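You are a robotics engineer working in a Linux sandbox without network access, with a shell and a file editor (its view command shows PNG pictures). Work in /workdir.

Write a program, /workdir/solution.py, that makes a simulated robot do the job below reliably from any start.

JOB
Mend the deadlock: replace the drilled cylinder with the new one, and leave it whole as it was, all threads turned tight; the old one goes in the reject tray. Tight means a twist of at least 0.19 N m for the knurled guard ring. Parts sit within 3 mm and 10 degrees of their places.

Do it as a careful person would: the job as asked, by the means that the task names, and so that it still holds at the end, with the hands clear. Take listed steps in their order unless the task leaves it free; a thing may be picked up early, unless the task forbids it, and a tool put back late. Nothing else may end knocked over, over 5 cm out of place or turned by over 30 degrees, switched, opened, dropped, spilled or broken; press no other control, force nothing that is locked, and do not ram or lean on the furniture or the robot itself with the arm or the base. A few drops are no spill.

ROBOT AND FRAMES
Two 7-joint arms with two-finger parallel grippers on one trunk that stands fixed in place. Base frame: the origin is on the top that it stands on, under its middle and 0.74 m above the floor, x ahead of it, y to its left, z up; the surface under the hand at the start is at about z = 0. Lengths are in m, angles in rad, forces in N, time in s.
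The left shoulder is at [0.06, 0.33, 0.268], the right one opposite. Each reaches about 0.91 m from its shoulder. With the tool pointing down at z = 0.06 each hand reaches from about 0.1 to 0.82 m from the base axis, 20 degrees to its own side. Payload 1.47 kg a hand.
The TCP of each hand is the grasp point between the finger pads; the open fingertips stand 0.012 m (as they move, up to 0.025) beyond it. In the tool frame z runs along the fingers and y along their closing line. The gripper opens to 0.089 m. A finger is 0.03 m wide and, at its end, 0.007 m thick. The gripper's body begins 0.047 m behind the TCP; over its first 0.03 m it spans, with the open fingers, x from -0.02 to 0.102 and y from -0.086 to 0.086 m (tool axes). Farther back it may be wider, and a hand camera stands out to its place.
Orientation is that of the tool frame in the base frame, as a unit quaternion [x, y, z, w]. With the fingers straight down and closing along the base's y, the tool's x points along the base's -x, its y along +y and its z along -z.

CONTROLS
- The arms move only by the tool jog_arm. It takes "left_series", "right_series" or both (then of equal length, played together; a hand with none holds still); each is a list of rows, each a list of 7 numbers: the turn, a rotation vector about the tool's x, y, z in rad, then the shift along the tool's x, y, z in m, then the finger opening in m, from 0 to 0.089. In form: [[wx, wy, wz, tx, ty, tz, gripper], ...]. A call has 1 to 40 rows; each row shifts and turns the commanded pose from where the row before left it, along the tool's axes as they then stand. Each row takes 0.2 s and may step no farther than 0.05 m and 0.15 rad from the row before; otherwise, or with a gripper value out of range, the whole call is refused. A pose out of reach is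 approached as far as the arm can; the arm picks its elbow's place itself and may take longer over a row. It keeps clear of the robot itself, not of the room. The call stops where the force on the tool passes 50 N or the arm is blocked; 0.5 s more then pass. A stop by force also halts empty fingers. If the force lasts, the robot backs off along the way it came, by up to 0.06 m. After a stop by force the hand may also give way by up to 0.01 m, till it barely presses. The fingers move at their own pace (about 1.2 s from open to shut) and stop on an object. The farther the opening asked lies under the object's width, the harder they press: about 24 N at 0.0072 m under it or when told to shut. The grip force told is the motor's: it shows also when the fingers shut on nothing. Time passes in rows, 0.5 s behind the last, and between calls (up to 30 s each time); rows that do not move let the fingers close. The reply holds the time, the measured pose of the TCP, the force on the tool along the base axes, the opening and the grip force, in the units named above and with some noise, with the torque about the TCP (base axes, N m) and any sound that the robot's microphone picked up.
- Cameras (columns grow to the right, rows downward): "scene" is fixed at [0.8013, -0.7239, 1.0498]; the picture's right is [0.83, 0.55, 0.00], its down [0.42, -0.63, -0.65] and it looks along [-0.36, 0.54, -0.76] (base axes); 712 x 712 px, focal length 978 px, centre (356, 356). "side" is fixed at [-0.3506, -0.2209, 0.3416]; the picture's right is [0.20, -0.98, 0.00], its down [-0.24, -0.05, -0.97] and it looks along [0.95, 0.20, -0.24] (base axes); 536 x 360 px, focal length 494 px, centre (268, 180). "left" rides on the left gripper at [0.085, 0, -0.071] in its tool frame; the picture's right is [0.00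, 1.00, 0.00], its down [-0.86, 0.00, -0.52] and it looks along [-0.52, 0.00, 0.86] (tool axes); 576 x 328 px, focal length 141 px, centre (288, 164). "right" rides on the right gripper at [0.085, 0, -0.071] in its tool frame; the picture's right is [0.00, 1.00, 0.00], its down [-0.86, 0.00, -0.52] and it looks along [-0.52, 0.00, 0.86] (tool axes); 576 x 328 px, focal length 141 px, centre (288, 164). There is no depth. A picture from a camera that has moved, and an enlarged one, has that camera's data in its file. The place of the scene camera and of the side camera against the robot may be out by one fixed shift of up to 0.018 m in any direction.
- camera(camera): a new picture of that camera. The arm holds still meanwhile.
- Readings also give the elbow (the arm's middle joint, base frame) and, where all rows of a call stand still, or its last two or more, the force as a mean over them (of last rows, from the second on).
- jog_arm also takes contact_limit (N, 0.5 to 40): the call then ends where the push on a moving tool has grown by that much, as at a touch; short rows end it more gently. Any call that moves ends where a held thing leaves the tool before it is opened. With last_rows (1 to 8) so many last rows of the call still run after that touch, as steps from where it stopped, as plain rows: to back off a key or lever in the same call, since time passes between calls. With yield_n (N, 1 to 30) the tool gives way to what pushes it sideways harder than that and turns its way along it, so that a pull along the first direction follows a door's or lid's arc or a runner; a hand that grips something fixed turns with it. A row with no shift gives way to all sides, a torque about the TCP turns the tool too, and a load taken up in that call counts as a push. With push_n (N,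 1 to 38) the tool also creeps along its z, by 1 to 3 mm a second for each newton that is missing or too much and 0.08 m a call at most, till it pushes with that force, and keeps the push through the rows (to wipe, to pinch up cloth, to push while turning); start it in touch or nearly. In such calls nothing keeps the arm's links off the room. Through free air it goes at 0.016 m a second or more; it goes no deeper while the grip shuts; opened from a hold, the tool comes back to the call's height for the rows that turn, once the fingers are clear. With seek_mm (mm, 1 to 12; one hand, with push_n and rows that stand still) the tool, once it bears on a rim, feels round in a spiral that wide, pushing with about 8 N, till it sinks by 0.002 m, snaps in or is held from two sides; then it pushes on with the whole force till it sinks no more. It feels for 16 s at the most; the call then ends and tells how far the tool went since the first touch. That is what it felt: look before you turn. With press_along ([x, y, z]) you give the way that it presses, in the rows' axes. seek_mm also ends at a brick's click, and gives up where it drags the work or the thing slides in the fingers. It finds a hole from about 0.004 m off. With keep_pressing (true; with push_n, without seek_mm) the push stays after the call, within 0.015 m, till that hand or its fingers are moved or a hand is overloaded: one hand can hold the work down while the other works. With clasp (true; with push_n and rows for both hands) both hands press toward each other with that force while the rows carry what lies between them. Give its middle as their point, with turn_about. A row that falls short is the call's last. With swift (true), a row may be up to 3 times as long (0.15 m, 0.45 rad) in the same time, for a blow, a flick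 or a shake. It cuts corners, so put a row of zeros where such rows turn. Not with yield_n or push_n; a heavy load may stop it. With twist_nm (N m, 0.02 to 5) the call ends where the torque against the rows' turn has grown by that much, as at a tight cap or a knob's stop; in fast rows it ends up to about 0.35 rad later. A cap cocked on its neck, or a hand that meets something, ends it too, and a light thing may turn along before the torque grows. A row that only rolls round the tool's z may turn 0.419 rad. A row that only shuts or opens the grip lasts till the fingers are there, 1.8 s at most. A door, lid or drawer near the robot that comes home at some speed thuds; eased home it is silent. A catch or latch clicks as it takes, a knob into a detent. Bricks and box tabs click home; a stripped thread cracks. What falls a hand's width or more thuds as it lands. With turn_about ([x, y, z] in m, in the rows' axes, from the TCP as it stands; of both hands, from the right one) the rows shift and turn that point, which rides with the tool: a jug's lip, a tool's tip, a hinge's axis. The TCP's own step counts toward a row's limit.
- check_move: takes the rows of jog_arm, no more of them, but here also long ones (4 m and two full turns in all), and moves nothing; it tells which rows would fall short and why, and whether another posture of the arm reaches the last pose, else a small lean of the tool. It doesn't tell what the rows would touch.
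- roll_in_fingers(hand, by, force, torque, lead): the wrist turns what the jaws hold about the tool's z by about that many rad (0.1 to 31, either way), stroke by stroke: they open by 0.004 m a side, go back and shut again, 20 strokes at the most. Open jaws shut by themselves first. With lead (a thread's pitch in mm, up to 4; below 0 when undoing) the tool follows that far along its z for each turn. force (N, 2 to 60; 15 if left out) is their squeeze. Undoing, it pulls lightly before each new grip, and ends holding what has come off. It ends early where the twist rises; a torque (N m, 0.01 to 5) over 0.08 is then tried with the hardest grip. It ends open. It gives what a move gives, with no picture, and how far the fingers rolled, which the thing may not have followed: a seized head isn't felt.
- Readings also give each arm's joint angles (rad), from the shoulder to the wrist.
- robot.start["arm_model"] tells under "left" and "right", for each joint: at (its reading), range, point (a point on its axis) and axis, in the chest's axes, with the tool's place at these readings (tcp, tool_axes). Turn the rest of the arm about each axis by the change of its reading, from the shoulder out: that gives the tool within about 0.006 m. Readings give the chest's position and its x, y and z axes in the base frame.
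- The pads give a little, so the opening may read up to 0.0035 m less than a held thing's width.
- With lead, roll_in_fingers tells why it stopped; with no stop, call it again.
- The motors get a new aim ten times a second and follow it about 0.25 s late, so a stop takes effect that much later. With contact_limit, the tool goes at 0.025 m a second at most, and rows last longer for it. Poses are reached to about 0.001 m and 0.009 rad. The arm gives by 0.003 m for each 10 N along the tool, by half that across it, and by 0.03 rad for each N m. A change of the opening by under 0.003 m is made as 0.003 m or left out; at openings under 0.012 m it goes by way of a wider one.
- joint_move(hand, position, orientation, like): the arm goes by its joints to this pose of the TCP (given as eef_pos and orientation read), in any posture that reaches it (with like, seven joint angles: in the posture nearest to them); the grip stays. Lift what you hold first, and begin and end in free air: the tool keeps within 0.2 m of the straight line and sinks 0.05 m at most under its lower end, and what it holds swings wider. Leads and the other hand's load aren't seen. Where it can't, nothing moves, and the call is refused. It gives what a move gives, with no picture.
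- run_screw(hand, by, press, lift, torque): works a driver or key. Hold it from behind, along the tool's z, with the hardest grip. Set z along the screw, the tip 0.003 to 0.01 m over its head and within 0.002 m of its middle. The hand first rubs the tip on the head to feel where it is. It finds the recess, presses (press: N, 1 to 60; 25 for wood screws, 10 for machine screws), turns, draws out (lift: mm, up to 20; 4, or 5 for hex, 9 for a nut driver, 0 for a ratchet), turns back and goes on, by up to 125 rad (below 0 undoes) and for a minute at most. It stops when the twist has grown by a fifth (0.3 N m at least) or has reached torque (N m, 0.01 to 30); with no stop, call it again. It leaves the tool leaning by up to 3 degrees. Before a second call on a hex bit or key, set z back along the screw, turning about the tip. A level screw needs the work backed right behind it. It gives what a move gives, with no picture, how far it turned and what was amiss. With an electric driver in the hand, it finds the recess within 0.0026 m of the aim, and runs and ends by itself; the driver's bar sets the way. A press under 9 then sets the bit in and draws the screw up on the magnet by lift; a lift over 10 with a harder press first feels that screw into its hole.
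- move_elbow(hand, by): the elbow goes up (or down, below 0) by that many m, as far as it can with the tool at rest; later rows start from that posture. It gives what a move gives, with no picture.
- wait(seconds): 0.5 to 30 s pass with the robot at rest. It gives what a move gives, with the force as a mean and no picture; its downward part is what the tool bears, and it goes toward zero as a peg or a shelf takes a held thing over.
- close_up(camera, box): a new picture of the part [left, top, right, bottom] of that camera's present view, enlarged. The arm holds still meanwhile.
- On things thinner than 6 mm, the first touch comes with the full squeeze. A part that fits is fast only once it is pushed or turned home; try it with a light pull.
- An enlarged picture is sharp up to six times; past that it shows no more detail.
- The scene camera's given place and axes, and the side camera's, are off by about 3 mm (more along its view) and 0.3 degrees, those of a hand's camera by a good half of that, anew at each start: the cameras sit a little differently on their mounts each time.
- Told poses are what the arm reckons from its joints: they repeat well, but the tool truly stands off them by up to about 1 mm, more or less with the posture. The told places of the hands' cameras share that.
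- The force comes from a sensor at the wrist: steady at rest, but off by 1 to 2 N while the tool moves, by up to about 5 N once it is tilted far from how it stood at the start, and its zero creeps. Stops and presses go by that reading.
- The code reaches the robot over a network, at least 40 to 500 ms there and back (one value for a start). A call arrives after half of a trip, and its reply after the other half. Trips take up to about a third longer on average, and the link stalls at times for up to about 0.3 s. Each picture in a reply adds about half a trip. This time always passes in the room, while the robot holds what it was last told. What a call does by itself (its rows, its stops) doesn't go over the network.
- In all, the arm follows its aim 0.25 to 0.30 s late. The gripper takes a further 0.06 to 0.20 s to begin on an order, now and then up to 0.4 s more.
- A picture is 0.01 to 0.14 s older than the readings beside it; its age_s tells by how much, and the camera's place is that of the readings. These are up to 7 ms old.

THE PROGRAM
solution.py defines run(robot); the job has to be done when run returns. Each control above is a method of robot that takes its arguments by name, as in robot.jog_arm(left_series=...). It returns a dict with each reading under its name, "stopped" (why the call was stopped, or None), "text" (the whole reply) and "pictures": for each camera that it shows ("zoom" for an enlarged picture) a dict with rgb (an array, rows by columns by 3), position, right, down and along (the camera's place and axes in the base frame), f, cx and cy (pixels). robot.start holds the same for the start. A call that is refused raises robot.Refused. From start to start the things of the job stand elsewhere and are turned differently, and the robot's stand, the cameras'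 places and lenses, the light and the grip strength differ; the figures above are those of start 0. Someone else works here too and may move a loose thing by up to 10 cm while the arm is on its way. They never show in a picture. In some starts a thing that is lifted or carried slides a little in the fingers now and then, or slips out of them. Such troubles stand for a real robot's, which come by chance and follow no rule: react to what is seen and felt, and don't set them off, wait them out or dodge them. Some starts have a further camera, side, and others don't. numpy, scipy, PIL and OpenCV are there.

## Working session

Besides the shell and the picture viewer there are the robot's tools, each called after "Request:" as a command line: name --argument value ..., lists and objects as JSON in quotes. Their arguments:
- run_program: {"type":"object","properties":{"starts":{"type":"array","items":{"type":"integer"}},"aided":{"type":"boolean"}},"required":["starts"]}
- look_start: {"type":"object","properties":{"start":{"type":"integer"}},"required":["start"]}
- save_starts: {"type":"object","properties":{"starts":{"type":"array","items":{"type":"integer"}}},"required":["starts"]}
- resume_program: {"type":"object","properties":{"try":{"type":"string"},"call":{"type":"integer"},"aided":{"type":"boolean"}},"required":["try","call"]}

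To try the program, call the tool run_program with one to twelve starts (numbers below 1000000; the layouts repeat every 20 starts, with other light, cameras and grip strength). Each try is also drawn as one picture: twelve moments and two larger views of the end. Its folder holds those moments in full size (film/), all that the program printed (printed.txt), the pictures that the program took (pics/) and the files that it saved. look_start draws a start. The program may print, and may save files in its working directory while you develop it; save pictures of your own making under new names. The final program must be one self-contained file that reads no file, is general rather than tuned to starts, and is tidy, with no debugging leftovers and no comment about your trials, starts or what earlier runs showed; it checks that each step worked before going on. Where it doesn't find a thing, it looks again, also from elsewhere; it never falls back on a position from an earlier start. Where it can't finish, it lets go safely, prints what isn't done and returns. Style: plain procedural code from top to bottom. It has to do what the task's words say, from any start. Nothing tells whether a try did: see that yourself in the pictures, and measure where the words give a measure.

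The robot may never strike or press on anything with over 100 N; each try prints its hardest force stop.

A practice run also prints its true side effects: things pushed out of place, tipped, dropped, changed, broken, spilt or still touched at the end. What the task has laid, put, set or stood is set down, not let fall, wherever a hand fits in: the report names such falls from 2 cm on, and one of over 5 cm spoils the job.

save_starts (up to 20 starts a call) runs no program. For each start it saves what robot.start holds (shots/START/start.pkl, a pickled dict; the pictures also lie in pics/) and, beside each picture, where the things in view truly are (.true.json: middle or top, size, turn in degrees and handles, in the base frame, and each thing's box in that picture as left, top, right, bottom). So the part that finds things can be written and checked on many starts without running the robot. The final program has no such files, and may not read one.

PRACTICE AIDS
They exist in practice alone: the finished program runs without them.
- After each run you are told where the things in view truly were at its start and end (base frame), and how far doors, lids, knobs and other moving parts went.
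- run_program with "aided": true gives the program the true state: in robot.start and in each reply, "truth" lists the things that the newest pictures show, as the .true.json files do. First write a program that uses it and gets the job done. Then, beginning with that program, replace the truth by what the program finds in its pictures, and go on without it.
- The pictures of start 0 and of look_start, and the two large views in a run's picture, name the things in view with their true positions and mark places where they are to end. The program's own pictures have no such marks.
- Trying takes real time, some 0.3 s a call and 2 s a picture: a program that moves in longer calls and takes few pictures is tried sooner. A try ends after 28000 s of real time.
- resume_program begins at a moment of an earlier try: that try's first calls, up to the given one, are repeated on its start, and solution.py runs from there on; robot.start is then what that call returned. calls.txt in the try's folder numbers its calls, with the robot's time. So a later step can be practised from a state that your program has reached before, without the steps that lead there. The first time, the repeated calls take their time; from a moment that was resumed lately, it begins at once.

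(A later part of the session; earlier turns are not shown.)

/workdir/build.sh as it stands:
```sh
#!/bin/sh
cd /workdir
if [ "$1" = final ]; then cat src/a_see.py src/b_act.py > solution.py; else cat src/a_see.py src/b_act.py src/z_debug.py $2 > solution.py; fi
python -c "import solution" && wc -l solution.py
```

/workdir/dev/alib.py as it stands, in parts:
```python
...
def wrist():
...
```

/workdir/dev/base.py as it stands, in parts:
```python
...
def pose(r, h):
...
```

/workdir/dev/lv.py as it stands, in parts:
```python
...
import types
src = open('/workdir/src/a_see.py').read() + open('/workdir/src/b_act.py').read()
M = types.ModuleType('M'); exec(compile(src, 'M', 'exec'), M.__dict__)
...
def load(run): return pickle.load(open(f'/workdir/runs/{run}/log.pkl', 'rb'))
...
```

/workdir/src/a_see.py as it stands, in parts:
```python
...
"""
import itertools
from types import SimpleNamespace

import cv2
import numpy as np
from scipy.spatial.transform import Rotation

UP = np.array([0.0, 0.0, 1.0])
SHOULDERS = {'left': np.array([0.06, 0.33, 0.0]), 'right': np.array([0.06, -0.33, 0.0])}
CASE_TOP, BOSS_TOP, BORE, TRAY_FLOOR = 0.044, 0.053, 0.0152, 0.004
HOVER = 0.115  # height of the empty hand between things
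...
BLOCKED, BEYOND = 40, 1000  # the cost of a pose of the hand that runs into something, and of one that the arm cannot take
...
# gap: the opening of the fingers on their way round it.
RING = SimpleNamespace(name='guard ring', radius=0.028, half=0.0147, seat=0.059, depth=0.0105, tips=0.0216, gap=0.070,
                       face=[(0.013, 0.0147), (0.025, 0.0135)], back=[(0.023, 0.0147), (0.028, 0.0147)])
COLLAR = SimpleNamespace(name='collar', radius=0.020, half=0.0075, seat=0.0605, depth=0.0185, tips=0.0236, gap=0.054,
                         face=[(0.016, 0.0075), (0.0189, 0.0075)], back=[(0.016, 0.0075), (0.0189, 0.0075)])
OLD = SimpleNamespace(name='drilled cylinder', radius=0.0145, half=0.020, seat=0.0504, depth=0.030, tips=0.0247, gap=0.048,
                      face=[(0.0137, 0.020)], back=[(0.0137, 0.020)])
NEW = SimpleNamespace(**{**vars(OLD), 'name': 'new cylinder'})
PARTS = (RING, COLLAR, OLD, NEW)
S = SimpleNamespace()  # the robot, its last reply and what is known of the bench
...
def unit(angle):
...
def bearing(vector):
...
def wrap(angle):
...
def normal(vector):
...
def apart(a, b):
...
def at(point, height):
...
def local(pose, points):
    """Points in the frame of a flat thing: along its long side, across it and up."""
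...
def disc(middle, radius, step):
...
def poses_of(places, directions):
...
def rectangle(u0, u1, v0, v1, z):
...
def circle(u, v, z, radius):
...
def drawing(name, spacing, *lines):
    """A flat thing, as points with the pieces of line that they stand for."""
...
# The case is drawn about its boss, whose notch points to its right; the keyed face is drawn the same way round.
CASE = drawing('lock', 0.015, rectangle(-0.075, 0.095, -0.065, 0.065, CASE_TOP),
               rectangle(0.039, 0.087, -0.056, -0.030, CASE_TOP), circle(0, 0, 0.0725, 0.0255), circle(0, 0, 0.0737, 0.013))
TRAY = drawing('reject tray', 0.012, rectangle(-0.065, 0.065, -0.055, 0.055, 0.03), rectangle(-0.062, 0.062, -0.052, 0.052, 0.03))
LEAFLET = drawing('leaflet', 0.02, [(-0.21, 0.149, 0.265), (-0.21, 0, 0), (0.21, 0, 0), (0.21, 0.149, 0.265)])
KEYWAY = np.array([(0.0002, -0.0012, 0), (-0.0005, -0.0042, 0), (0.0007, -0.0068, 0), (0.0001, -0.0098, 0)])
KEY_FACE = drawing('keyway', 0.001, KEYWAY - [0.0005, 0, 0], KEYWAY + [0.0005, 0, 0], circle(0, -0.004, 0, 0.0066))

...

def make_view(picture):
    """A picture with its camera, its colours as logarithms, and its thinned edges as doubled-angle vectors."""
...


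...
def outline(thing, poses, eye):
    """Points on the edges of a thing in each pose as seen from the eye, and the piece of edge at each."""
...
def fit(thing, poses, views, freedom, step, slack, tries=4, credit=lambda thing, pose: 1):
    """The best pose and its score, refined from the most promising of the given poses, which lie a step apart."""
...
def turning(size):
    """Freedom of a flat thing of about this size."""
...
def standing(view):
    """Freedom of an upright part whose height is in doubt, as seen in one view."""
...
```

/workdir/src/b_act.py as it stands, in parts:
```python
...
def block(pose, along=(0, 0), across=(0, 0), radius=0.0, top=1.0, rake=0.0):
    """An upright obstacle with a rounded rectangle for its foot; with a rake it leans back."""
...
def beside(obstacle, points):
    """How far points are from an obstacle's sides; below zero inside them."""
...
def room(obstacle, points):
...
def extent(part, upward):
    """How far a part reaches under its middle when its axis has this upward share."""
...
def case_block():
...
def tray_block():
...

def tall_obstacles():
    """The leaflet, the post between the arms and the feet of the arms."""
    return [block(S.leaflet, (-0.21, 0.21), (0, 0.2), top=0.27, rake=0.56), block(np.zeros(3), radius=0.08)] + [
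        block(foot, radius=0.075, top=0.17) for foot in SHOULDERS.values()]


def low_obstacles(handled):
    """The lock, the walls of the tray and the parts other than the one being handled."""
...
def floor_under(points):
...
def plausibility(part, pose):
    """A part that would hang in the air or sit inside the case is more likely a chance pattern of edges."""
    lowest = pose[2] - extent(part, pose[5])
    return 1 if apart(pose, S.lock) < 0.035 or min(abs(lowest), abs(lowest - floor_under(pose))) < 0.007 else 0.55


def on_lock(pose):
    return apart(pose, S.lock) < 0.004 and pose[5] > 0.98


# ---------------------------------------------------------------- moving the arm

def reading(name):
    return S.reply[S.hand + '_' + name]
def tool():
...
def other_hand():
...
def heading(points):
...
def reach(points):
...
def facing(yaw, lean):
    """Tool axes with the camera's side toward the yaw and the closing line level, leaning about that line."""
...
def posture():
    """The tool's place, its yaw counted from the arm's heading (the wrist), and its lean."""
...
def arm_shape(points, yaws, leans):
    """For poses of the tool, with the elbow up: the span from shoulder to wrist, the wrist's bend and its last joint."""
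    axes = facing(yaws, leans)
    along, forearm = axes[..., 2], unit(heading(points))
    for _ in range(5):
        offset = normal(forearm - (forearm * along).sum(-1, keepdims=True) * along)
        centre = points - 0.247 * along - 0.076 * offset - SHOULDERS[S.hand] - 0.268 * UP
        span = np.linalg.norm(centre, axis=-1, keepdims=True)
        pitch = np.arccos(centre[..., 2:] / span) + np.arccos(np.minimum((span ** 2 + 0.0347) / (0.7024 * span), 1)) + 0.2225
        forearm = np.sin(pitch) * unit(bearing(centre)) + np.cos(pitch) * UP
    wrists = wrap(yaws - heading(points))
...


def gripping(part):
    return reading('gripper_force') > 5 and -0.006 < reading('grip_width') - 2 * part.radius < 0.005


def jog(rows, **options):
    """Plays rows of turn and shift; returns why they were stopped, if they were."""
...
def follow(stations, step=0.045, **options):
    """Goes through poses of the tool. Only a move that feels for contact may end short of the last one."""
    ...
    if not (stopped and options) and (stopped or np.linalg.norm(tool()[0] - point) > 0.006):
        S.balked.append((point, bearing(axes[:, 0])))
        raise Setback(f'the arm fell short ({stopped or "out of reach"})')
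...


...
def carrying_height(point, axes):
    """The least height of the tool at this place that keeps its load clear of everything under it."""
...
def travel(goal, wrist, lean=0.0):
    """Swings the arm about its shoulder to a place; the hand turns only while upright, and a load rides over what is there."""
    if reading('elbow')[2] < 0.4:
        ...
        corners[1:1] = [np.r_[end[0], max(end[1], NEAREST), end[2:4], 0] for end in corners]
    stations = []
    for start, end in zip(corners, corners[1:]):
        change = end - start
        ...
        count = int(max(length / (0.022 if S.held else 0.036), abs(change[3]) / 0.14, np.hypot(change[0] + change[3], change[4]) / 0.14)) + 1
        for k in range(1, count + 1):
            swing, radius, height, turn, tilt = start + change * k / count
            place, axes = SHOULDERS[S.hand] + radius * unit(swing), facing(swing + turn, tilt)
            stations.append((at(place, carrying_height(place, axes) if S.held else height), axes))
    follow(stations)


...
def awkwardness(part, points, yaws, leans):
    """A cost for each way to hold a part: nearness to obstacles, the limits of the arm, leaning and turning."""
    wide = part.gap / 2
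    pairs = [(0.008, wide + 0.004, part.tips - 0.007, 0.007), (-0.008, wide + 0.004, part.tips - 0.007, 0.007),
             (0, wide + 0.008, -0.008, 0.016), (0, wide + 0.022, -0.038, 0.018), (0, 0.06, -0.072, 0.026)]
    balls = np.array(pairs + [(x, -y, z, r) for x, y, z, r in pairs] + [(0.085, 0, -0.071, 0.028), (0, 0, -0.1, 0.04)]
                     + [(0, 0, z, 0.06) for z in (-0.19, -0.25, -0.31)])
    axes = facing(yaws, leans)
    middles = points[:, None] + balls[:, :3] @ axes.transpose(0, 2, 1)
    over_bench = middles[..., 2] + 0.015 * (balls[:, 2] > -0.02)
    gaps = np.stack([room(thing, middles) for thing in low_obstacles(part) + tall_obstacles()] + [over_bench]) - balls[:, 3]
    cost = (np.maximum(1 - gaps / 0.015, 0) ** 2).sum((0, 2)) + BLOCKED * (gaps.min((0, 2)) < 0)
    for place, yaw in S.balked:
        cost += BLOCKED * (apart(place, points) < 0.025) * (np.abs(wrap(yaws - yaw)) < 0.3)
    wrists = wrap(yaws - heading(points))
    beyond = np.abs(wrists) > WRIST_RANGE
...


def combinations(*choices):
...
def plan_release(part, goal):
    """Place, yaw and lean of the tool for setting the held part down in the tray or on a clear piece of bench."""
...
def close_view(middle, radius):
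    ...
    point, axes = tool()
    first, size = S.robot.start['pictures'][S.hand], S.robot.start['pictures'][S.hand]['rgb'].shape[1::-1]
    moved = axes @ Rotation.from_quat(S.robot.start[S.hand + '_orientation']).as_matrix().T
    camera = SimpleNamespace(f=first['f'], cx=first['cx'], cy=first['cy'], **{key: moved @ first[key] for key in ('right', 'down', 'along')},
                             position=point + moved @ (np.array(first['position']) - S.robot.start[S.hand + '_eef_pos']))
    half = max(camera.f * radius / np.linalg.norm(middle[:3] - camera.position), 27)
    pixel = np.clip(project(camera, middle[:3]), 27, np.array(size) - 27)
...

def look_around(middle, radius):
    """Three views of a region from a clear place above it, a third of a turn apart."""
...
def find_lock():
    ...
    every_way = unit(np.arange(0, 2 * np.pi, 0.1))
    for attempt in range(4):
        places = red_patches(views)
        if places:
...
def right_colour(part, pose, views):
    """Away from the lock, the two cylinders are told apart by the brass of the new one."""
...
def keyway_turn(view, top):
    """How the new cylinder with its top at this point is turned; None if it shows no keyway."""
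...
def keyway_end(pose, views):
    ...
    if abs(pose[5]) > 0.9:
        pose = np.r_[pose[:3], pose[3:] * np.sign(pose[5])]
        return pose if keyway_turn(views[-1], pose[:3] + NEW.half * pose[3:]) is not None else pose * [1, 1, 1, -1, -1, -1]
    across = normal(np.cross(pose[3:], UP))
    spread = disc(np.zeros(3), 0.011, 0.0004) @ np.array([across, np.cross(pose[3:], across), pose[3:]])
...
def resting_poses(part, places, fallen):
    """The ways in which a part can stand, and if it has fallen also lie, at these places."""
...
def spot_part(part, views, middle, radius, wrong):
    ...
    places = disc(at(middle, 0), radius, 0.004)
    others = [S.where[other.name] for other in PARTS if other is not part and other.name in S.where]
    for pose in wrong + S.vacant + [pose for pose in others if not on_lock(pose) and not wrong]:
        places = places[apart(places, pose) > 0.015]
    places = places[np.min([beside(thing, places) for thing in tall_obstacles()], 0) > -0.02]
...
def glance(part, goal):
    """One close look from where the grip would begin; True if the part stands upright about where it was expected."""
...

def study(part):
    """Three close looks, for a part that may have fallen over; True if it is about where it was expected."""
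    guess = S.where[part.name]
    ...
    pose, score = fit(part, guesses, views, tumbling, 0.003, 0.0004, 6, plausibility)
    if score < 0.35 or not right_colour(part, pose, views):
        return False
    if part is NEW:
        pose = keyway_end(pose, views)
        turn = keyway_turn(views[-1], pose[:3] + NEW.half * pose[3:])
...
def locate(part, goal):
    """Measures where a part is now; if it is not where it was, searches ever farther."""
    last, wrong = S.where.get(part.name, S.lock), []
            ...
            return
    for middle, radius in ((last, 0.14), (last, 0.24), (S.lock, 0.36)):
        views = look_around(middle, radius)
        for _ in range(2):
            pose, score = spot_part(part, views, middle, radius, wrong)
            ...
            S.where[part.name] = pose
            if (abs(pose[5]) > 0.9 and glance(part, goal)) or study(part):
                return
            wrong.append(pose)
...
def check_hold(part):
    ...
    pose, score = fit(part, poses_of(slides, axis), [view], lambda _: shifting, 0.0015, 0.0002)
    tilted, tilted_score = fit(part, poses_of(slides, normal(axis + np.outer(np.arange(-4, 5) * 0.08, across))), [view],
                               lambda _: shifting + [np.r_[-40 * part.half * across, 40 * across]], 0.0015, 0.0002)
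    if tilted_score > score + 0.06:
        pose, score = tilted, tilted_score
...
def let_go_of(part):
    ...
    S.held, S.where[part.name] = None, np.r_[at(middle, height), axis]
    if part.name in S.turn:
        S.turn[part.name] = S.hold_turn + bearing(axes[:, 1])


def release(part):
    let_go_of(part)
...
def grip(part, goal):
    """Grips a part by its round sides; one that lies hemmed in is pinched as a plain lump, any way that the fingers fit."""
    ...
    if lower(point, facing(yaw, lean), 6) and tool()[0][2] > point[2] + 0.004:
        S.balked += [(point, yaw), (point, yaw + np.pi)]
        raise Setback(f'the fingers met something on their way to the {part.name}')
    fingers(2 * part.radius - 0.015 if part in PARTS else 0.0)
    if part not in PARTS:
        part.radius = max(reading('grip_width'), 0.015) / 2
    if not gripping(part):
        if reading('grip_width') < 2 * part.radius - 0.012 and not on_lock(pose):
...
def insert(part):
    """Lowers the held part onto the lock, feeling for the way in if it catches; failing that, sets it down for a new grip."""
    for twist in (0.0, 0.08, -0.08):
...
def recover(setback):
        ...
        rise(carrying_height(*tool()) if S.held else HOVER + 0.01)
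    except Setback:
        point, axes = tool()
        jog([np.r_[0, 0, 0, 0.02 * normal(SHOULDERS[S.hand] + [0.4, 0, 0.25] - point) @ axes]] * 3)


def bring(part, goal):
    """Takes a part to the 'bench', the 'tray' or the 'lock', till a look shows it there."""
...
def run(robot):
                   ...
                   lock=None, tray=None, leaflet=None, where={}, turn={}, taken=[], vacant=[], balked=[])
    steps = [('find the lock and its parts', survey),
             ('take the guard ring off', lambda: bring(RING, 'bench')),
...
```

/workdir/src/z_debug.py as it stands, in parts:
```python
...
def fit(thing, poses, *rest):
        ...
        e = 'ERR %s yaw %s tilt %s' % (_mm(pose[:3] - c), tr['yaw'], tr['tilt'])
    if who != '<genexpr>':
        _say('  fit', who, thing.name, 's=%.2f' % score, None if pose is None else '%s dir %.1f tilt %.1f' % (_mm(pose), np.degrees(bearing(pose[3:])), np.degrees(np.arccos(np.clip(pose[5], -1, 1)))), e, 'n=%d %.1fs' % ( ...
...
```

```bash
cd /workdir; cp src/b_act.py /tmp/b_act_v3.py; cp src/a_see.py /tmp/a_see_v3.py; python - <<'E'
p='src/b_act.py'; s=open(p).read()
def rep(a,b,n=1):
    global s
    assert s.count(a)==n,(a,s.count(a)); s=s.replace(a,b)
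rep('''def tall_obstacles():
    """The leaflet, the post between the arms and the feet of the arms."""
    return [block(S.leaflet, (-0.21, 0.21), (0, 0.2), top=0.27, rake=0.56), block(np.zeros(3), radius=0.08)] + [
        block(foot, radius=0.075, top=0.17) for foot in SHOULDERS.values()]
''','''def leaflet_block():
    return block(S.leaflet, (-0.21, 0.21), (0, 0.2), top=0.27, rake=0.56)


def tall_obstacles():
    """The leaflet, the post between the arms and the feet of the arms."""
    return [leaflet_block(), block(np.zeros(3), radius=0.08)] + [block(foot, radius=0.075, top=0.17) for foot in SHOULDERS.values()]
''')
rep('''    """A part that would hang in the air or sit inside the case is more likely a chance pattern of edges."""
    lowest = pose[2] - extent(part, pose[5])
    return 1 if apart(pose, S.lock) < 0.035 or min(abs(lowest), abs(lowest - floor_under(pose))) < 0.007 else 0.55
''','''    """A part that would hang in the air or sit inside the case is more likely a chance pattern of edges."""
    lowest = pose[2] - extent(part, pose[5])
    if apart(pose, S.lock) < 0.035:
        return 1 if pose[2] > part.seat - 0.005 else 0.3
    return 1 if min(abs(lowest), abs(lowest - floor_under(pose))) < 0.007 else 0.55
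''')
rep('''def gripping(part):''','''def hand_shape(points, axes, gap, tips):
    """The hand in each of these poses as balls, with their radii: fingers, body, camera and wrist."""
    pairs = [(0.008, gap / 2 + 0.004, tips - 0.007, 0.007), (-0.008, gap / 2 + 0.004, tips - 0.007, 0.007),
             (0, gap / 2 + 0.008, -0.008, 0.016), (0, gap / 2 + 0.022, -0.038, 0.018), (0, 0.06, -0.072, 0.026)]
    balls = np.array(pairs + [(x, -y, z, r) for x, y, z, r in pairs] + [(0.085, 0, -0.071, 0.028), (-0.03, 0, -0.092, 0.028), (0, 0, -0.1, 0.04)]
                     + [(0, 0, z, 0.06) for z in (-0.19, -0.25, -0.31)])
    return points[:, None] + balls[:, :3] @ axes.transpose(0, 2, 1), balls[:, 3]


def gripping(part):''')
rep("S.balked.append((point, bearing(axes[:, 0])))","S.balked.append((point, axes))")
rep('''    """Swings the arm about its shoulder to a place; the hand turns only while upright, and a load rides over what is there."""''',
'''    """Swings the arm about its shoulder to a place, turning the hand only while it is upright.

    A load rides just over what is under it, and the hand rises where it would touch the leaflet.
    """''')
rep('''    stations = []
    for start, end in zip(corners, corners[1:]):''','''    path = []
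    for start, end in zip(corners, corners[1:]):''')
rep('''        for k in range(1, count + 1):
            swing, radius, height, turn, tilt = start + change * k / count
            place, axes = SHOULDERS[S.hand] + radius * unit(swing), facing(swing + turn, tilt)
            stations.append((at(place, carrying_height(place, axes) if S.held else height), axes))
    follow(stations)
''','''        path.extend(np.linspace(start, end, count + 1)[1:])
    swings, radii, heights, turns, tilts = np.array(path).T
    places, axes = SHOULDERS[S.hand] + radii[:, None] * unit(swings), facing(swings + turns, tilts)
    places[:, 2] = list(map(carrying_height, places, axes)) if S.held else heights
    for _ in range(0 if S.leaflet is None else 25):
        middles, sizes = hand_shape(places, axes, S.gap, 0.04)
        places[:, 2] += 0.01 * maximum_filter1d((room(leaflet_block(), middles) - sizes).min(1) < 0.012, 3)
    follow(zip(places, axes))
''')
rep('''    wide = part.gap / 2
    pairs = [(0.008, wide + 0.004, part.tips - 0.007, 0.007), (-0.008, wide + 0.004, part.tips - 0.007, 0.007),
             (0, wide + 0.008, -0.008, 0.016), (0, wide + 0.022, -0.038, 0.018), (0, 0.06, -0.072, 0.026)]
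    balls = np.array(pairs + [(x, -y, z, r) for x, y, z, r in pairs] + [(0.085, 0, -0.071, 0.028), (0, 0, -0.1, 0.04)]
                     + [(0, 0, z, 0.06) for z in (-0.19, -0.25, -0.31)])
    axes = facing(yaws, leans)
    middles = points[:, None] + balls[:, :3] @ axes.transpose(0, 2, 1)
    over_bench = middles[..., 2] + 0.015 * (balls[:, 2] > -0.02)
    gaps = np.stack([room(thing, middles) for thing in low_obstacles(part) + tall_obstacles()] + [over_bench]) - balls[:, 3]
    cost = (np.maximum(1 - gaps / 0.015, 0) ** 2).sum((0, 2)) + BLOCKED * (gaps.min((0, 2)) < 0)
    for place, yaw in S.balked:
        cost += BLOCKED * (apart(place, points) < 0.025) * (np.abs(wrap(yaws - yaw)) < 0.3)
''','''    axes = facing(yaws, leans)
    middles, sizes = hand_shape(points, axes, part.gap, part.tips)
    over_bench = middles[..., 2] + 0.015 * (sizes < 0.017)
    gaps = np.stack([room(thing, middles) for thing in low_obstacles(part) + tall_obstacles()] + [over_bench]) - sizes
    cost = (np.maximum(1 - gaps / 0.015, 0) ** 2).sum((0, 2)) + BLOCKED * (gaps.min((0, 2)) < 0)
    for place, tried in S.balked:
        cost += BLOCKED * (apart(place, points) < 0.025) * (np.abs((axes * tried).sum(1)).min(1) > np.cos(0.3))
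''')
rep('''        S.balked += [(point, yaw), (point, yaw + np.pi)]
''','''        S.balked.append((point, facing(yaw, lean)))
''')
open(p,'w').write(s)
p='src/a_see.py'; s=open(p).read()
rep("import numpy as np\n","import numpy as np\nfrom scipy.ndimage import maximum_filter1d\n")
open(p,'w').write(s)
E
grep -n "def plan_release" -A 32 src/b_act.py
```

```text
298:def plan_release(part, goal):
299-    """Place, yaw and lean of the tool for setting the held part down in the tray or on a clear piece of bench."""
300-    tilt = held_tilt()
301-    if goal == 'tray':
302-        places, leans = disc(S.tray, 0.021, 0.01), np.arange(-12, 19) / 20
303-    else:
304-        places, leans = disc(S.lock, 0.27, 0.025), np.unique(np.clip(tilt + np.arange(-2, 3) * np.pi / 2, *LEAN_RANGE))
305-        free = np.min([beside(thing, places) for thing in low_obstacles(part) + tall_obstacles() + [tray_block()]], 0)
306-        free = np.minimum(free, np.minimum(reach(places) - 0.18, apart(places, np.array(S.reply[other_hand() + '_eef_pos'])) - 0.15))
307-        places = places[free >= min(0.07, np.sort(free)[-10])]
308-    places, wrists, leans = combinations(places, np.arange(-11, 12) / 5, leans)
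309-    yaws, tilts = heading(places) + wrists, wrap(tilt - leans)
310-    points = places + (floor_under(places) + extent(part, np.cos(tilts)))[:, None] * UP - facing(yaws, leans) @ S.hold[:3]
311-    cost = awkwardness(part, points, yaws, leans)
312-    if goal == 'tray':
313-        cost += 5 * apart(places, S.tray)
314-    else:
315-        quarters = np.round(tilts / (np.pi / 2))
316-        rocking = np.abs(tilts - quarters * np.pi / 2)
317-        cost += 8 * apart(places, S.lock) + 10 * np.maximum(np.abs(reach(places) - 0.42) - 0.1, 0)
318-        cost += 30 * rocking ** 2 + 50 * (rocking > 0.4) + 15 * np.abs(quarters)
319-        lying = np.abs(quarters) == 1
320-        next_leans = np.where(quarters[lying] > 0, LEAN_RANGE[0], LEAN_RANGE[1])
321-        if lying.any():
322-            cost[lying] += np.minimum(awkwardness(part, points[lying] + 0.01 * UP, yaws[lying], next_leans), 9)
323-    best = np.argmin(cost)
324-    return points[best], yaws[best], leans[best]
325-
326-
327-# ---------------------------------------------------------------- looking
328-
329-def hand_view(picture):
330-    view = make_view(picture)
```

```bash
cd /workdir; python - <<'E'
p='src/b_act.py'; s=open(p).read()
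def rep(a,b,n=1):
    global s
    assert s.count(a)==n,(a,s.count(a)); s=s.replace(a,b)
rep('''        cost += 30 * rocking ** 2''','''        cost += 12 * np.maximum(local(S.leaflet, places)[:, 1] + 0.08, 0)
        cost += 30 * rocking ** 2''')
rep("yaws[lying], next_leans), 9)","yaws[lying], next_leans), 12)")
rep('''def study(part):
    """Three close looks, for a part that may have fallen over; True if it is about where it was expected."""''','''def study(part, least=0.35):
    """Three close looks, for a part that may have fallen over; True if it is about where it was expected."""''')
rep('''    if score < 0.35 or not right_colour(part, pose, views):
        return False
    if part is NEW:
        pose = keyway_end''','''    doubtful = any(apart(pose, other) < 0.02 for other in loose_others(part))
    if score < (0.45 if doubtful else least) or not right_colour(part, pose, views):
        return False
    if part is NEW:
        pose = keyway_end''')
rep('''    others = [S.where[other.name] for other in PARTS if other is not part and other.name in S.where]
    for pose in wrong + S.vacant + [pose for pose in others if not on_lock(pose) and not wrong]:
''','''    for pose in (wrong or loose_others(part)) + S.vacant:
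''')
rep('''def on_lock(pose):
    return apart(pose, S.lock) < 0.004 and pose[5] > 0.98
''','''def on_lock(pose):
    return apart(pose, S.lock) < 0.004 and pose[5] > 0.98


def loose_others(part):
    return [pose for name, pose in S.where.items() if name != part.name and not on_lock(pose)]
''')
rep('''    """Measures where a part is now; if it is not where it was, searches ever farther."""''',
'''    """Measures where a part is now; if it is not where it was, searches ever farther, and at last for a faint outline."""''')
rep('''    for middle, radius in ((last, 0.14), (last, 0.24), (S.lock, 0.36)):
        views = look_around(middle, radius)
''','''    for middle, radius, least in ((last, 0.14, 0.35), (last, 0.24, 0.35), (S.lock, 0.36, 0.35), (last, 0.16, 0.29)):
        views = look_around(middle, radius)
        wrong = wrong if least > 0.3 else []
''')
rep('''and glance(part, goal)) or study(part):
                return''','''and glance(part, goal)) or study(part, least):
                return''')
rep('''        part.radius = max(reading('grip_width'), 0.015) / 2
''','''        part.radius = np.clip(reading('grip_width') / 2, 0.0075, part.radius)
''')
rep('''    except Setback:
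        point, axes = tool()
        jog([np.r_[0, 0, 0, 0.02 * normal(SHOULDERS[S.hand] + [0.4, 0, 0.25] - point) @ axes]] * 3)
''','''    except Setback:
        point, axes = tool()
        with contextlib.suppress(Setback):
            jog([np.r_[0, 0, 0, 0.02 * normal(SHOULDERS[S.hand] + [0.4, 0, 0.25] - point) @ axes]] * 3)
''')
open(p,'w').write(s)
p='src/a_see.py'; s=open(p).read()
rep("import itertools\n","import contextlib\nimport itertools\n")
open(p,'w').write(s)
E
cat > /tmp/t7.py <<'E'
# offline: where are ring and collar parked, and can a lying cylinder be stood up, for each logged layout
import sys,glob; sys.path.insert(0,'/workdir/dev')
import lv, numpy as np, time
M=lv.M; S=M.S
seen=set()
for f in sorted(glob.glob('/workdir/runs/01[1245]*/log.pkl')):
    run=f.split('/')[-2]; n=int(run.split('start')[1])%20
    if n in seen: continue
    L=lv.load(run)
    e=[x for x in L if x['who']=='glance' and x['name']=='new cylinder' and x['score']>0.45]
    if not e: continue
    e=e[0]; seen.add(n)
    vars(S).update(e['state']); S.where={'new cylinder':e['pose']}; S.taken=[];S.vacant=[];S.balked=[]; S.turn={}
    S.reply={M.other_hand()+'_eef_pos':[0.45,0.33 if S.hand=='right' else -0.33,0.3]}
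    M.posture=lambda:(None,2.1,0)
    out=[n,S.hand,np.round(S.lock[:2],2)]
    for part in (M.RING,M.COLLAR):
        S.hold=np.r_[0,0,part.depth,0,0,-1]
        p,y,l=M.plan_release(part,'bench'); S.where[part.name]=np.r_[p[:2],part.half,0,0,1]
        out+= [part.name[:4],np.round(M.local(S.lock,p)[:2],2),'reach %.2f'%M.reach(p),'leaf %.2f'%M.local(S.leaflet,p)[1]]
    for tilt in (1.07,-0.72):
        S.hold=np.r_[0,0,0.012,np.sin(tilt),0,-np.cos(tilt)]
        p,y,l=M.plan_release(M.NEW,'bench'); out+=['| lean %.2f'%l,'%.0f'%M.awkwardness(M.NEW,p[None],np.array([y]),np.array([l]))[0]]
    print(*out)
E
python /tmp/t7.py
```

```text
0 right [ 0.45 -0.05] guar [-0.08 -0.15] reach 0.34 leaf -0.36 coll [-0.15  0.13] reach 0.47 leaf -0.12 | lean 0.95 3 | lean -0.60 2
1 right [ 0.28 -0.21] guar [0.18 0.03] reach 0.37 leaf -0.10 coll [-0.16  0.12] reach 0.37 leaf -0.09 | lean 0.95 3 | lean -0.60 2
10 left [0.25 0.2 ] guar [0.17 0.  ] reach 0.36 leaf -0.22 coll [0.15 0.13] reach 0.42 leaf -0.09 | lean 0.95 3 | lean -0.60 2
12 left [0.25 0.25] guar [0.17 0.03] reach 0.33 leaf -0.20 coll [0.15 0.13] reach 0.39 leaf -0.09 | lean 0.95 3 | lean -0.60 2
13 left [0.25 0.15] guar [0.17 0.03] reach 0.42 leaf -0.12 coll [ 0.25 -0.02] reach 0.46 leaf -0.19 | lean 0.95 3 | lean -0.60 2
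15 left [0.25 0.15] guar [0.18 0.02] reach 0.42 leaf -0.14 coll [-0.12  0.15] reach 0.34 leaf -0.09 | lean 0.95 3 | lean -0.60 2
16 right [ 0.28 -0.21] guar [ 0.18 -0.04] reach 0.32 leaf -0.22 coll [0.23 0.05] reach 0.42 leaf -0.15 | lean 0.95 3 | lean -0.60 2
18 left [0.25 0.25] guar [0.17 0.08] reach 0.37 leaf -0.10 coll [ 0.2 -0.1] reach 0.29 leaf -0.27 | lean 0.95 3 | lean -0.60 2
19 left [0.25 0.15] guar [0.17 0.  ] reach 0.40 leaf -0.21 coll [0.15 0.13] reach 0.46 leaf -0.08 | lean 0.95 3 | lean -0.60 2
4 right [ 0.35 -0.28] guar [0.18 0.  ] reach 0.43 leaf -0.16 coll [ 0.14 -0.14] reach 0.33 leaf -0.30 | lean 0.95 3 | lean -0.60 2
7 right [ 0.28 -0.21] guar [-0.16  0.12] reach 0.37 leaf -0.07 coll [ 0.23 -0.12] reach 0.33 leaf -0.19 | lean 0.95 3 | lean -0.60 2
9 right [ 0.35 -0.28] guar [ 0.18 -0.  ] reach 0.43 leaf -0.20 coll [ 0.14 -0.14] reach 0.33 leaf -0.34 | lean 0.95 3 | lean -0.60 2
3 right [ 0.28 -0.21] guar [ 0.19 -0.05] reach 0.33 leaf -0.27 coll [0.16 0.12] reach 0.43 leaf -0.09 | lean 0.95 3 | lean -0.60 2
5 right [ 0.28 -0.28] guar [0.18 0.07] reach 0.40 leaf -0.09 coll [ 0.18 -0.11] reach 0.31 leaf -0.26 | lean 0.95 3 | lean -0.60 2
6 right [ 0.35 -0.28] guar [ 0.18 -0.07] reach 0.39 leaf -0.26 coll [ 0.11 -0.14] reach 0.30 leaf -0.33 | lean 0.95 3 | lean -0.60 2
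8 right [ 0.35 -0.28] guar [0.18 0.  ] reach 0.43 leaf -0.09 coll [ 0.14 -0.14] reach 0.33 leaf -0.24 | lean 0.95 3 | lean -0.60 2
11 left [0.25 0.15] guar [0.17 0.  ] reach 0.40 leaf -0.12 coll [0.25 0.05] reach 0.49 leaf -0.07 | lean 0.95 3 | lean -0.60 2
14 left [0.2  0.15] guar [0.05 0.17] reach 0.39 leaf -0.08 coll [0.15 0.12] reach 0.42 leaf -0.15 | lean 0.95 3 | lean -0.60 2
17 left [0.25 0.15] guar [-0.15  0.13] reach 0.32 leaf -0.08 coll [0.2  0.02] reach 0.44 leaf -0.07 | lean 0.95 3 | lean -0.60 2
```

```bash
cd /workdir; cat src/a_see.py src/b_act.py | awk 'length>120' | wc -l; python -m black --version; python -m pyflakes --version; python -m flake8 --version; cat src/a_see.py src/b_act.py | awk 'length>120 {print length": "$0}'
```

```text
34
122: BLOCKED, BEYOND = 40, 1000  # the cost of a pose of the hand that runs into something, and of one that the arm cannot take
123: OLD = SimpleNamespace(name='drilled cylinder', radius=0.0145, half=0.020, seat=0.0504, depth=0.030, tips=0.0247, gap=0.048,
124:                rectangle(0.039, 0.087, -0.056, -0.030, CASE_TOP), circle(0, 0, 0.0725, 0.0255), circle(0, 0, 0.0737, 0.013))
130: TRAY = drawing('reject tray', 0.012, rectangle(-0.065, 0.065, -0.055, 0.055, 0.03), rectangle(-0.062, 0.062, -0.052, 0.052, 0.03))
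133:     view = SimpleNamespace(**{key: np.array(picture[key], float) for key in ('position', 'right', 'down', 'along', 'f', 'cx', 'cy')})
128:         votes = votes + np.maximum(cv2.GaussianBlur(flat, (0, 0), 0.06 / step) - cv2.GaussianBlur(flat, (0, 0), 0.14 / step), 0)
132:     return [leaflet_block(), block(np.zeros(3), radius=0.08)] + [block(foot, radius=0.075, top=0.17) for foot in SHOULDERS.values()]
124:     return np.where(beside(case_block(), points) < 0, CASE_TOP, np.where(beside(tray_block(), points) < 0, TRAY_FLOOR, 0.0))
121:     """For poses of the tool, with the elbow up: the span from shoulder to wrist, the wrist's bend and its last joint."""
125:         pitch = np.arccos(centre[..., 2:] / span) + np.arccos(np.minimum((span ** 2 + 0.0347) / (0.7024 * span), 1)) + 0.2225
145:     balls = np.array(pairs + [(x, -y, z, r) for x, y, z, r in pairs] + [(0.085, 0, -0.071, 0.028), (-0.03, 0, -0.092, 0.028), (0, 0, -0.1, 0.04)]
141:         count = int(max(length / (0.022 if S.held else 0.036), abs(change[3]) / 0.14, np.hypot(change[0] + change[3], change[4]) / 0.14)) + 1
122:             arc = SHOULDERS[S.hand] + max(reach(here), 0.5) * unit(heading(here) + swings * np.sign(SHOULDERS[S.hand][1]))
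131:     yaws, leans, offsets = combinations(yaws, [0.0] if seated else np.arange(-6, 10) / 10, [0.0] if seated else [0, -0.005, 0.005])
140:     depths = np.maximum(part.depth if upright else 0.012, part.tips + (0.0025 + 0.015 * np.abs(np.sin(leans)) - over_floor) / np.cos(leans))
133:         free = np.minimum(free, np.minimum(reach(places) - 0.18, apart(places, np.array(S.reply[other_hand() + '_eef_pos'])) - 0.15))
122:     points = places + (floor_under(places) + extent(part, np.cos(tilts)))[:, None] * UP - facing(yaws, leans) @ S.hold[:3]
141:     camera = SimpleNamespace(f=first['f'], cx=first['cx'], cy=first['cy'], **{key: moved @ first[key] for key in ('right', 'down', 'along')},
121:                              position=point + moved @ (np.array(first['position']) - S.robot.start[S.hand + '_eef_pos']))
135:             S.lock = max((fit(CASE, guesses, [view], turning(0.08), 0.008, 0.002, 2) for view in views), key=lambda found: found[1])[0]
125:     guesses = poses_of(disc(S.lock[:3] + 0.17 * behind, 0.2, 0.012), unit(bearing(S.lock[3:]) + np.arange(-0.6, 0.61, 0.06)))
128:         pose, score = fit(RING, poses_of(disc(at(S.lock, RING.seat), 0.01, 0.0015), UP), [view], standing(view), 0.0015, 0.0002)
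126:     pose, score = fit(KEY_FACE, poses_of(top, unit(np.arange(0, 2 * np.pi, 0.08))), [view], turning(0.007), 0.0005, 0.0002, 2)
123:         return pose if keyway_turn(views[-1], pose[:3] + NEW.half * pose[3:]) is not None else pose * [1, 1, 1, -1, -1, -1]
126:         poses.append(poses_of(floors + part.radius * UP, unit(np.arange(0, 2 * np.pi if part is RING else np.pi, np.pi / 8))))
121:     return fit(part, resting_poses(part, places, part.name in S.where), views, tumbling, 0.004, 0.0008, 10, plausibility)
121:     pose, score = fit(part, resting_poses(part, disc(guess, 0.025, 0.002), False), [view], standing(view), 0.002, 0.0003)
122:     """Measures where a part is now; if it is not where it was, searches ever farther, and at last for a faint outline."""
125:     slides = [middle + x * axes[:, 0] + z * axes[:, 2] for x in np.arange(-5, 6) * 0.0015 for z in np.arange(-3, 9) * 0.0015]
123:     """Turns the guard ring on in small steps till it keeps bearing well over the twist asked; returns the most it bore."""
124:     """Grips a part by its round sides; one that lies hemmed in is pinched as a plain lump, any way that the fingers fit."""
132:         part = SimpleNamespace(name=part.name, radius=span, half=extent(part, pose[5]), depth=0.0, tips=0.025, gap=2 * span + 0.014)
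126:         yaw = bearing(S.lock[3:]) + twist - S.hold_turn + np.pi / 2 if part.name in S.turn else heading(S.lock) + posture()[1]
126:     """Lowers the held part onto the lock, feeling for the way in if it catches; failing that, sets it down for a new grip."""
python3.13: No module named black
python3.13: No module named pyflakes
python3.13: No module named flake8
```

```bash
cd /workdir; cp src/b_act.py /tmp/b_act_v4.py; cp src/a_see.py /tmp/a_see_v4.py; python - <<'E'
def rep(a,b,n=1):
    global s
    assert s.count(a)==n,(a,s.count(a)); s=s.replace(a,b)
p='src/a_see.py'; s=open(p).read()
rep("BLOCKED, BEYOND = 40, 1000  # the cost of a pose of the hand that runs into something, and of one that the arm cannot take",
"BLOCKED = 40  # the cost of a pose of the hand that runs into something\nBEYOND = 1000  # the cost of one that the arm cannot take")
rep('''RING = SimpleNamespace(name='guard ring', radius=0.028, half=0.0147, seat=0.059, depth=0.0105, tips=0.0216, gap=0.070,
                       face=[(0.013, 0.0147), (0.025, 0.0135)], back=[(0.023, 0.0147), (0.028, 0.0147)])
COLLAR = SimpleNamespace(name='collar', radius=0.020, half=0.0075, seat=0.0605, depth=0.0185, tips=0.0236, gap=0.054,
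                         face=[(0.016, 0.0075), (0.0189, 0.0075)], back=[(0.016, 0.0075), (0.0189, 0.0075)])
OLD = SimpleNamespace(name='drilled cylinder', radius=0.0145, half=0.020, seat=0.0504, depth=0.030, tips=0.0247, gap=0.048,
                      face=[(0.0137, 0.020)], back=[(0.0137, 0.020)])
''','''RING = SimpleNamespace(name='guard ring', radius=0.028, half=0.0147, seat=0.059, depth=0.0105, tips=0.0216, gap=0.070,
                       face=[(0.013, 0.0147), (0.025, 0.0135)], back=[(0.023, 0.0147), (0.028, 0.0147)])
COLLAR = SimpleNamespace(name='collar', radius=0.020, half=0.0075, seat=0.0605, depth=0.0185, tips=0.0236, gap=0.054,
                         face=[(0.016, 0.0075), (0.0189, 0.0075)], back=[(0.016, 0.0075), (0.0189, 0.0075)])
OLD = SimpleNamespace(name='drilled cylinder', radius=0.0145, half=0.020, seat=0.0504, depth=0.030, tips=0.0247,
                      gap=0.048, face=[(0.0137, 0.020)], back=[(0.0137, 0.020)])
''')
rep('''CASE = drawing('lock', 0.015, rectangle(-0.075, 0.095, -0.065, 0.065, CASE_TOP),
               rectangle(0.039, 0.087, -0.056, -0.030, CASE_TOP), circle(0, 0, 0.0725, 0.0255), circle(0, 0, 0.0737, 0.013))
TRAY = drawing('reject tray', 0.012, rectangle(-0.065, 0.065, -0.055, 0.055, 0.03), rectangle(-0.062, 0.062, -0.052, 0.052, 0.03))
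''','''CASE = drawing('lock', 0.015, rectangle(-0.075, 0.095, -0.065, 0.065, CASE_TOP),
               rectangle(0.039, 0.087, -0.056, -0.030, CASE_TOP),
               circle(0, 0, 0.0725, 0.0255), circle(0, 0, 0.0737, 0.013))
TRAY = drawing('reject tray', 0.012, rectangle(-0.065, 0.065, -0.055, 0.055, 0.03),
               rectangle(-0.062, 0.062, -0.052, 0.052, 0.03))
''')
rep('''    view = SimpleNamespace(**{key: np.array(picture[key], float) for key in ('position', 'right', 'down', 'along', 'f', 'cx', 'cy')})
''','''    view = camera_of(picture)
''')
rep('''def make_view(picture):''','''def camera_of(picture):
    keys = ('position', 'right', 'down', 'along', 'f', 'cx', 'cy')
    return SimpleNamespace(**{key: np.array(picture[key], float) for key in keys})


def make_view(picture):''')
rep('''        votes = votes + np.maximum(cv2.GaussianBlur(flat, (0, 0), 0.06 / step) - cv2.GaussianBlur(flat, (0, 0), 0.14 / step), 0)
''','''        near, around = (cv2.GaussianBlur(flat, (0, 0), size / step) for size in (0.06, 0.14))
        votes = votes + np.maximum(near - around, 0)
''')
open(p,'w').write(s)

p='src/b_act.py'; s=open(p).read()
rep('''    return [leaflet_block(), block(np.zeros(3), radius=0.08)] + [block(foot, radius=0.075, top=0.17) for foot in SHOULDERS.values()]
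''','''    feet = [block(foot, radius=0.075, top=0.17) for foot in SHOULDERS.values()]
    return [leaflet_block(), block(np.zeros(3), radius=0.08)] + feet
''')
rep('''    return np.where(beside(case_block(), points) < 0, CASE_TOP, np.where(beside(tray_block(), points) < 0, TRAY_FLOOR, 0.0))
''','''    return np.select([beside(case_block(), points) < 0, beside(tray_block(), points) < 0], [CASE_TOP, TRAY_FLOOR], 0.0)
''')
rep('''    """For poses of the tool, with the elbow up: the span from shoulder to wrist, the wrist's bend and its last joint."""''',
'''    """For poses of the tool, elbow up: the span from shoulder to wrist, the wrist's bend and its last joint."""''')
rep('''        pitch = np.arccos(centre[..., 2:] / span) + np.arccos(np.minimum((span ** 2 + 0.0347) / (0.7024 * span), 1)) + 0.2225
''','''        at_wrist = np.arccos(np.minimum((span ** 2 + FOREARM ** 2 - UPPER_ARM ** 2) / (2 * FOREARM * span), 1))
        pitch = np.arccos(centre[..., 2:] / span) + at_wrist + ELBOW_CRANK
''')
rep('''    balls = np.array(pairs + [(x, -y, z, r) for x, y, z, r in pairs] + [(0.085, 0, -0.071, 0.028), (-0.03, 0, -0.092, 0.028), (0, 0, -0.1, 0.04)]
                     + [(0, 0, z, 0.06) for z in (-0.19, -0.25, -0.31)])
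''','''    body = [(0.085, 0, -0.071, 0.028), (-0.03, 0, -0.092, 0.028), (0, 0, -0.1, 0.04)]
    wrist = [(0, 0, z, 0.06) for z in (-0.19, -0.25, -0.31)]
    balls = np.array(pairs + [(x, -y, z, r) for x, y, z, r in pairs] + body + wrist)
''')
rep('''        count = int(max(length / (0.022 if S.held else 0.036), abs(change[3]) / 0.14, np.hypot(change[0] + change[3], change[4]) / 0.14)) + 1
''','''        angle = max(abs(change[3]), np.hypot(change[0] + change[3], change[4]))
        count = int(max(length / (0.022 if S.held else 0.036), angle / 0.14)) + 1
''')
rep('''            arc = SHOULDERS[S.hand] + max(reach(here), 0.5) * unit(heading(here) + swings * np.sign(SHOULDERS[S.hand][1]))
''','''            outward = np.sign(SHOULDERS[S.hand][1])
            arc = SHOULDERS[S.hand] + max(reach(here), 0.5) * unit(heading(here) + swings * outward)
''')
rep('''    yaws, leans, offsets = combinations(yaws, [0.0] if seated else np.arange(-6, 10) / 10, [0.0] if seated else [0, -0.005, 0.005])
''','''    leans, offsets = ([0.0], [0.0]) if seated else (np.arange(-6, 10) / 10, [0, -0.005, 0.005])
    yaws, leans, offsets = combinations(yaws, leans, offsets)
''')
rep('''    depths = np.maximum(part.depth if upright else 0.012, part.tips + (0.0025 + 0.015 * np.abs(np.sin(leans)) - over_floor) / np.cos(leans))
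''','''    tips_clear = part.tips + (0.0025 + 0.015 * np.abs(np.sin(leans)) - over_floor) / np.cos(leans)
    depths = np.maximum(part.depth if upright else 0.012, tips_clear)
''')
rep('''        free = np.minimum(free, np.minimum(reach(places) - 0.18, apart(places, np.array(S.reply[other_hand() + '_eef_pos'])) - 0.15))
''','''        idle = np.array(S.reply[other_hand() + '_eef_pos'])
        free = np.min([free, reach(places) - 0.18, apart(places, idle) - 0.15], 0)
''')
rep('''    points = places + (floor_under(places) + extent(part, np.cos(tilts)))[:, None] * UP - facing(yaws, leans) @ S.hold[:3]
''','''    middles = places + (floor_under(places) + extent(part, np.cos(tilts)))[:, None] * UP
    points = middles - facing(yaws, leans) @ S.hold[:3]
''')
rep('''    first, size = S.robot.start['pictures'][S.hand], S.robot.start['pictures'][S.hand]['rgb'].shape[1::-1]
    moved = axes @ Rotation.from_quat(S.robot.start[S.hand + '_orientation']).as_matrix().T
    camera = SimpleNamespace(f=first['f'], cx=first['cx'], cy=first['cy'], **{key: moved @ first[key] for key in ('right', 'down', 'along')},
                             position=point + moved @ (np.array(first['position']) - S.robot.start[S.hand + '_eef_pos']))
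''','''    start = S.robot.start
    camera, size = camera_of(start['pictures'][S.hand]), start['pictures'][S.hand]['rgb'].shape[1::-1]
    moved = axes @ Rotation.from_quat(start[S.hand + '_orientation']).as_matrix().T
    camera.position = point + moved @ (camera.position - start[S.hand + '_eef_pos'])
    camera.right, camera.down, camera.along = moved @ camera.right, moved @ camera.down, moved @ camera.along
''')
rep('''            S.lock = max((fit(CASE, guesses, [view], turning(0.08), 0.008, 0.002, 2) for view in views), key=lambda found: found[1])[0]
''','''            fits = [fit(CASE, guesses, [view], turning(0.08), 0.008, 0.002, 2) for view in views]
            S.lock = max(fits, key=lambda found: found[1])[0]
''')
rep('''    for attempt in range(4):
        places = red_patches''','''    for _ in range(4):
        places = red_patches''')
rep('''    guesses = poses_of(disc(S.lock[:3] + 0.17 * behind, 0.2, 0.012), unit(bearing(S.lock[3:]) + np.arange(-0.6, 0.61, 0.06)))
''','''    directions = unit(bearing(S.lock[3:]) + np.arange(-0.6, 0.61, 0.06))
    guesses = poses_of(disc(S.lock[:3] + 0.17 * behind, 0.2, 0.012), directions)
''')
rep('''        pose, score = fit(RING, poses_of(disc(at(S.lock, RING.seat), 0.01, 0.0015), UP), [view], standing(view), 0.0015, 0.0002)
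''','''        guesses = poses_of(disc(at(S.lock, RING.seat), 0.01, 0.0015), UP)
        pose, score = fit(RING, guesses, [view], standing(view), 0.0015, 0.0002)
''')
rep('''    pose, score = fit(KEY_FACE, poses_of(top, unit(np.arange(0, 2 * np.pi, 0.08))), [view], turning(0.007), 0.0005, 0.0002, 2)
''','''    guesses = poses_of(top, unit(np.arange(0, 2 * np.pi, 0.08)))
    pose, score = fit(KEY_FACE, guesses, [view], turning(0.007), 0.0005, 0.0002, 2)
''')
rep('''        pose = np.r_[pose[:3], pose[3:] * np.sign(pose[5])]
        return pose if keyway_turn(views[-1], pose[:3] + NEW.half * pose[3:]) is not None else pose * [1, 1, 1, -1, -1, -1]
''','''        upward = pose[3:] * np.sign(pose[5])
        return np.r_[pose[:3], -upward if keyway_turn(views[-1], pose[:3] + NEW.half * upward) is None else upward]
''')
rep('''        poses.append(poses_of(floors + part.radius * UP, unit(np.arange(0, 2 * np.pi if part is RING else np.pi, np.pi / 8))))
        poses.append(poses_of(floors[:len(floors) if part is RING else 0] + part.half * UP, -UP))
''','''        poses.append(poses_of(floors + part.radius * UP, unit(np.arange(16 if part is RING else 8) * np.pi / 8)))
    if fallen and part is RING:
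        poses.append(poses_of(floors + part.half * UP, -UP))
''')
rep('''    return fit(part, resting_poses(part, places, part.name in S.where), views, tumbling, 0.004, 0.0008, 10, plausibility)
''','''    guesses = resting_poses(part, places, part.name in S.where)
    return fit(part, guesses, views, tumbling, 0.004, 0.0008, 10, plausibility)
''')
rep('''    pose, score = fit(part, resting_poses(part, disc(guess, 0.025, 0.002), False), [view], standing(view), 0.002, 0.0003)
''','''    guesses = resting_poses(part, disc(guess, 0.025, 0.002), False)
    pose, score = fit(part, guesses, [view], standing(view), 0.002, 0.0003)
''')
rep('''    """Measures where a part is now; if it is not where it was, searches ever farther, and at last for a faint outline."""''',
'''    """Measures where a part is; if it has gone, searches ever farther, and at last for a fainter outline."""''')
rep('''    slides = [middle + x * axes[:, 0] + z * axes[:, 2] for x in np.arange(-5, 6) * 0.0015 for z in np.arange(-3, 9) * 0.0015]
''','''    slides = [middle + 0.0015 * (x * axes[:, 0] + z * axes[:, 2]) for x in range(-5, 6) for z in range(-3, 9)]
''')
rep('''    tilted, tilted_score = fit(part, poses_of(slides, normal(axis + np.outer(np.arange(-4, 5) * 0.08, across))), [view],
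                               lambda _: shifting + [np.r_[-40 * part.half * across, 40 * across]], 0.0015, 0.0002)
''','''    tilts = normal(axis + np.outer(np.arange(-4, 5) * 0.08, across))
    tilting = shifting + [np.r_[-40 * part.half * across, 40 * across]]
    tilted, tilted_score = fit(part, poses_of(slides, tilts), [view], lambda _: tilting, 0.0015, 0.0002)
''')
rep('''    """Turns the guard ring on in small steps till it keeps bearing well over the twist asked; returns the most it bore."""''',
'''    """Turns the guard ring on in small steps till it bears well over the twist asked; returns the most it bore."""''')
rep('''    """Grips a part by its round sides; one that lies hemmed in is pinched as a plain lump, any way that the fingers fit."""''',
'''    """Grips a part by its round sides; one that lies hemmed in is pinched as a plain lump, any way that fits."""''')
rep('''        part = SimpleNamespace(name=part.name, radius=span, half=extent(part, pose[5]), depth=0.0, tips=0.025, gap=2 * span + 0.014)
''','''        part = SimpleNamespace(name=part.name, radius=span, half=extent(part, pose[5]), depth=0.0, tips=0.025,
                               gap=2 * span + 0.014)
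''')
rep('''        yaw = bearing(S.lock[3:]) + twist - S.hold_turn + np.pi / 2 if part.name in S.turn else heading(S.lock) + posture()[1]
''','''        if part.name in S.turn:
            yaw = bearing(S.lock[3:]) + twist - S.hold_turn + np.pi / 2
        else:
            yaw = heading(S.lock) + posture()[1]
''')
rep('''    """Lowers the held part onto the lock, feeling for the way in if it catches; failing that, sets it down for a new grip."""''',
'''    """Lowers the held part onto the lock, feeling for the way in; failing that, sets it down for a new grip."""''')
a=s.index("    steps = [('find the lock")
s=s[:a]+'''    undone = ['find the parts', 'take the guard ring off', 'take the collar off', 'put the old cylinder in the tray',
              'put the new cylinder in', 'put the collar back', 'screw the guard ring tight']
    try:
        survey()
        undone.pop(0)
        for part, goal in ((RING, 'bench'), (COLLAR, 'bench'), (OLD, 'tray'), (NEW, 'lock'), (COLLAR, 'lock')):
            bring(part, goal)
            undone.pop(0)
        fit_guard_ring()
        print('the deadlock is mended')
    except (Setback, Unfinished, robot.Refused) as trouble:
        print(f'{trouble}; not done: ' + ', '.join(undone))
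    clear_off()
'''
open(p,'w').write(s)
p='src/a_see.py'; s=open(p).read()
rep("CASE_TOP, BOSS_TOP, BORE","UPPER_ARM, FOREARM, ELBOW_CRANK = 0.2977, 0.3512, 0.2225  # joint to joint, and the forearm's angle off that line\nCASE_TOP, BOSS_TOP, BORE")
open(p,'w').write(s)
p='src/z_debug.py'; s=open(p).read()
rep("if who != '<genexpr>':","if not (who == 'find_lock' and len(views) == 1):")
open(p,'w').write(s)
E
cat src/a_see.py src/b_act.py | awk 'length>120 {print length": "$0}'; python -c "print(0.3512**2-0.2977**2, 2*0.3512)"; ./build.sh dev dev/x_slip.py; python /tmp/t7.py | head -4
```

```text
0.03471615 0.7024
1265 solution.py
0 right [ 0.45 -0.05] guar [-0.08 -0.15] reach 0.34 leaf -0.36 coll [-0.15  0.13] reach 0.47 leaf -0.12 | lean 0.95 3 | lean -0.60 2
1 right [ 0.28 -0.21] guar [0.18 0.03] reach 0.37 leaf -0.10 coll [-0.16  0.12] reach 0.37 leaf -0.09 | lean 0.95 3 | lean -0.60 2
10 left [0.25 0.2 ] guar [0.17 0.  ] reach 0.36 leaf -0.22 coll [0.15 0.13] reach 0.42 leaf -0.09 | lean 0.95 3 | lean -0.60 2
12 left [0.25 0.25] guar [0.17 0.03] reach 0.33 leaf -0.20 coll [0.15 0.13] reach 0.39 leaf -0.09 | lean 0.95 3 | lean -0.60 2
```

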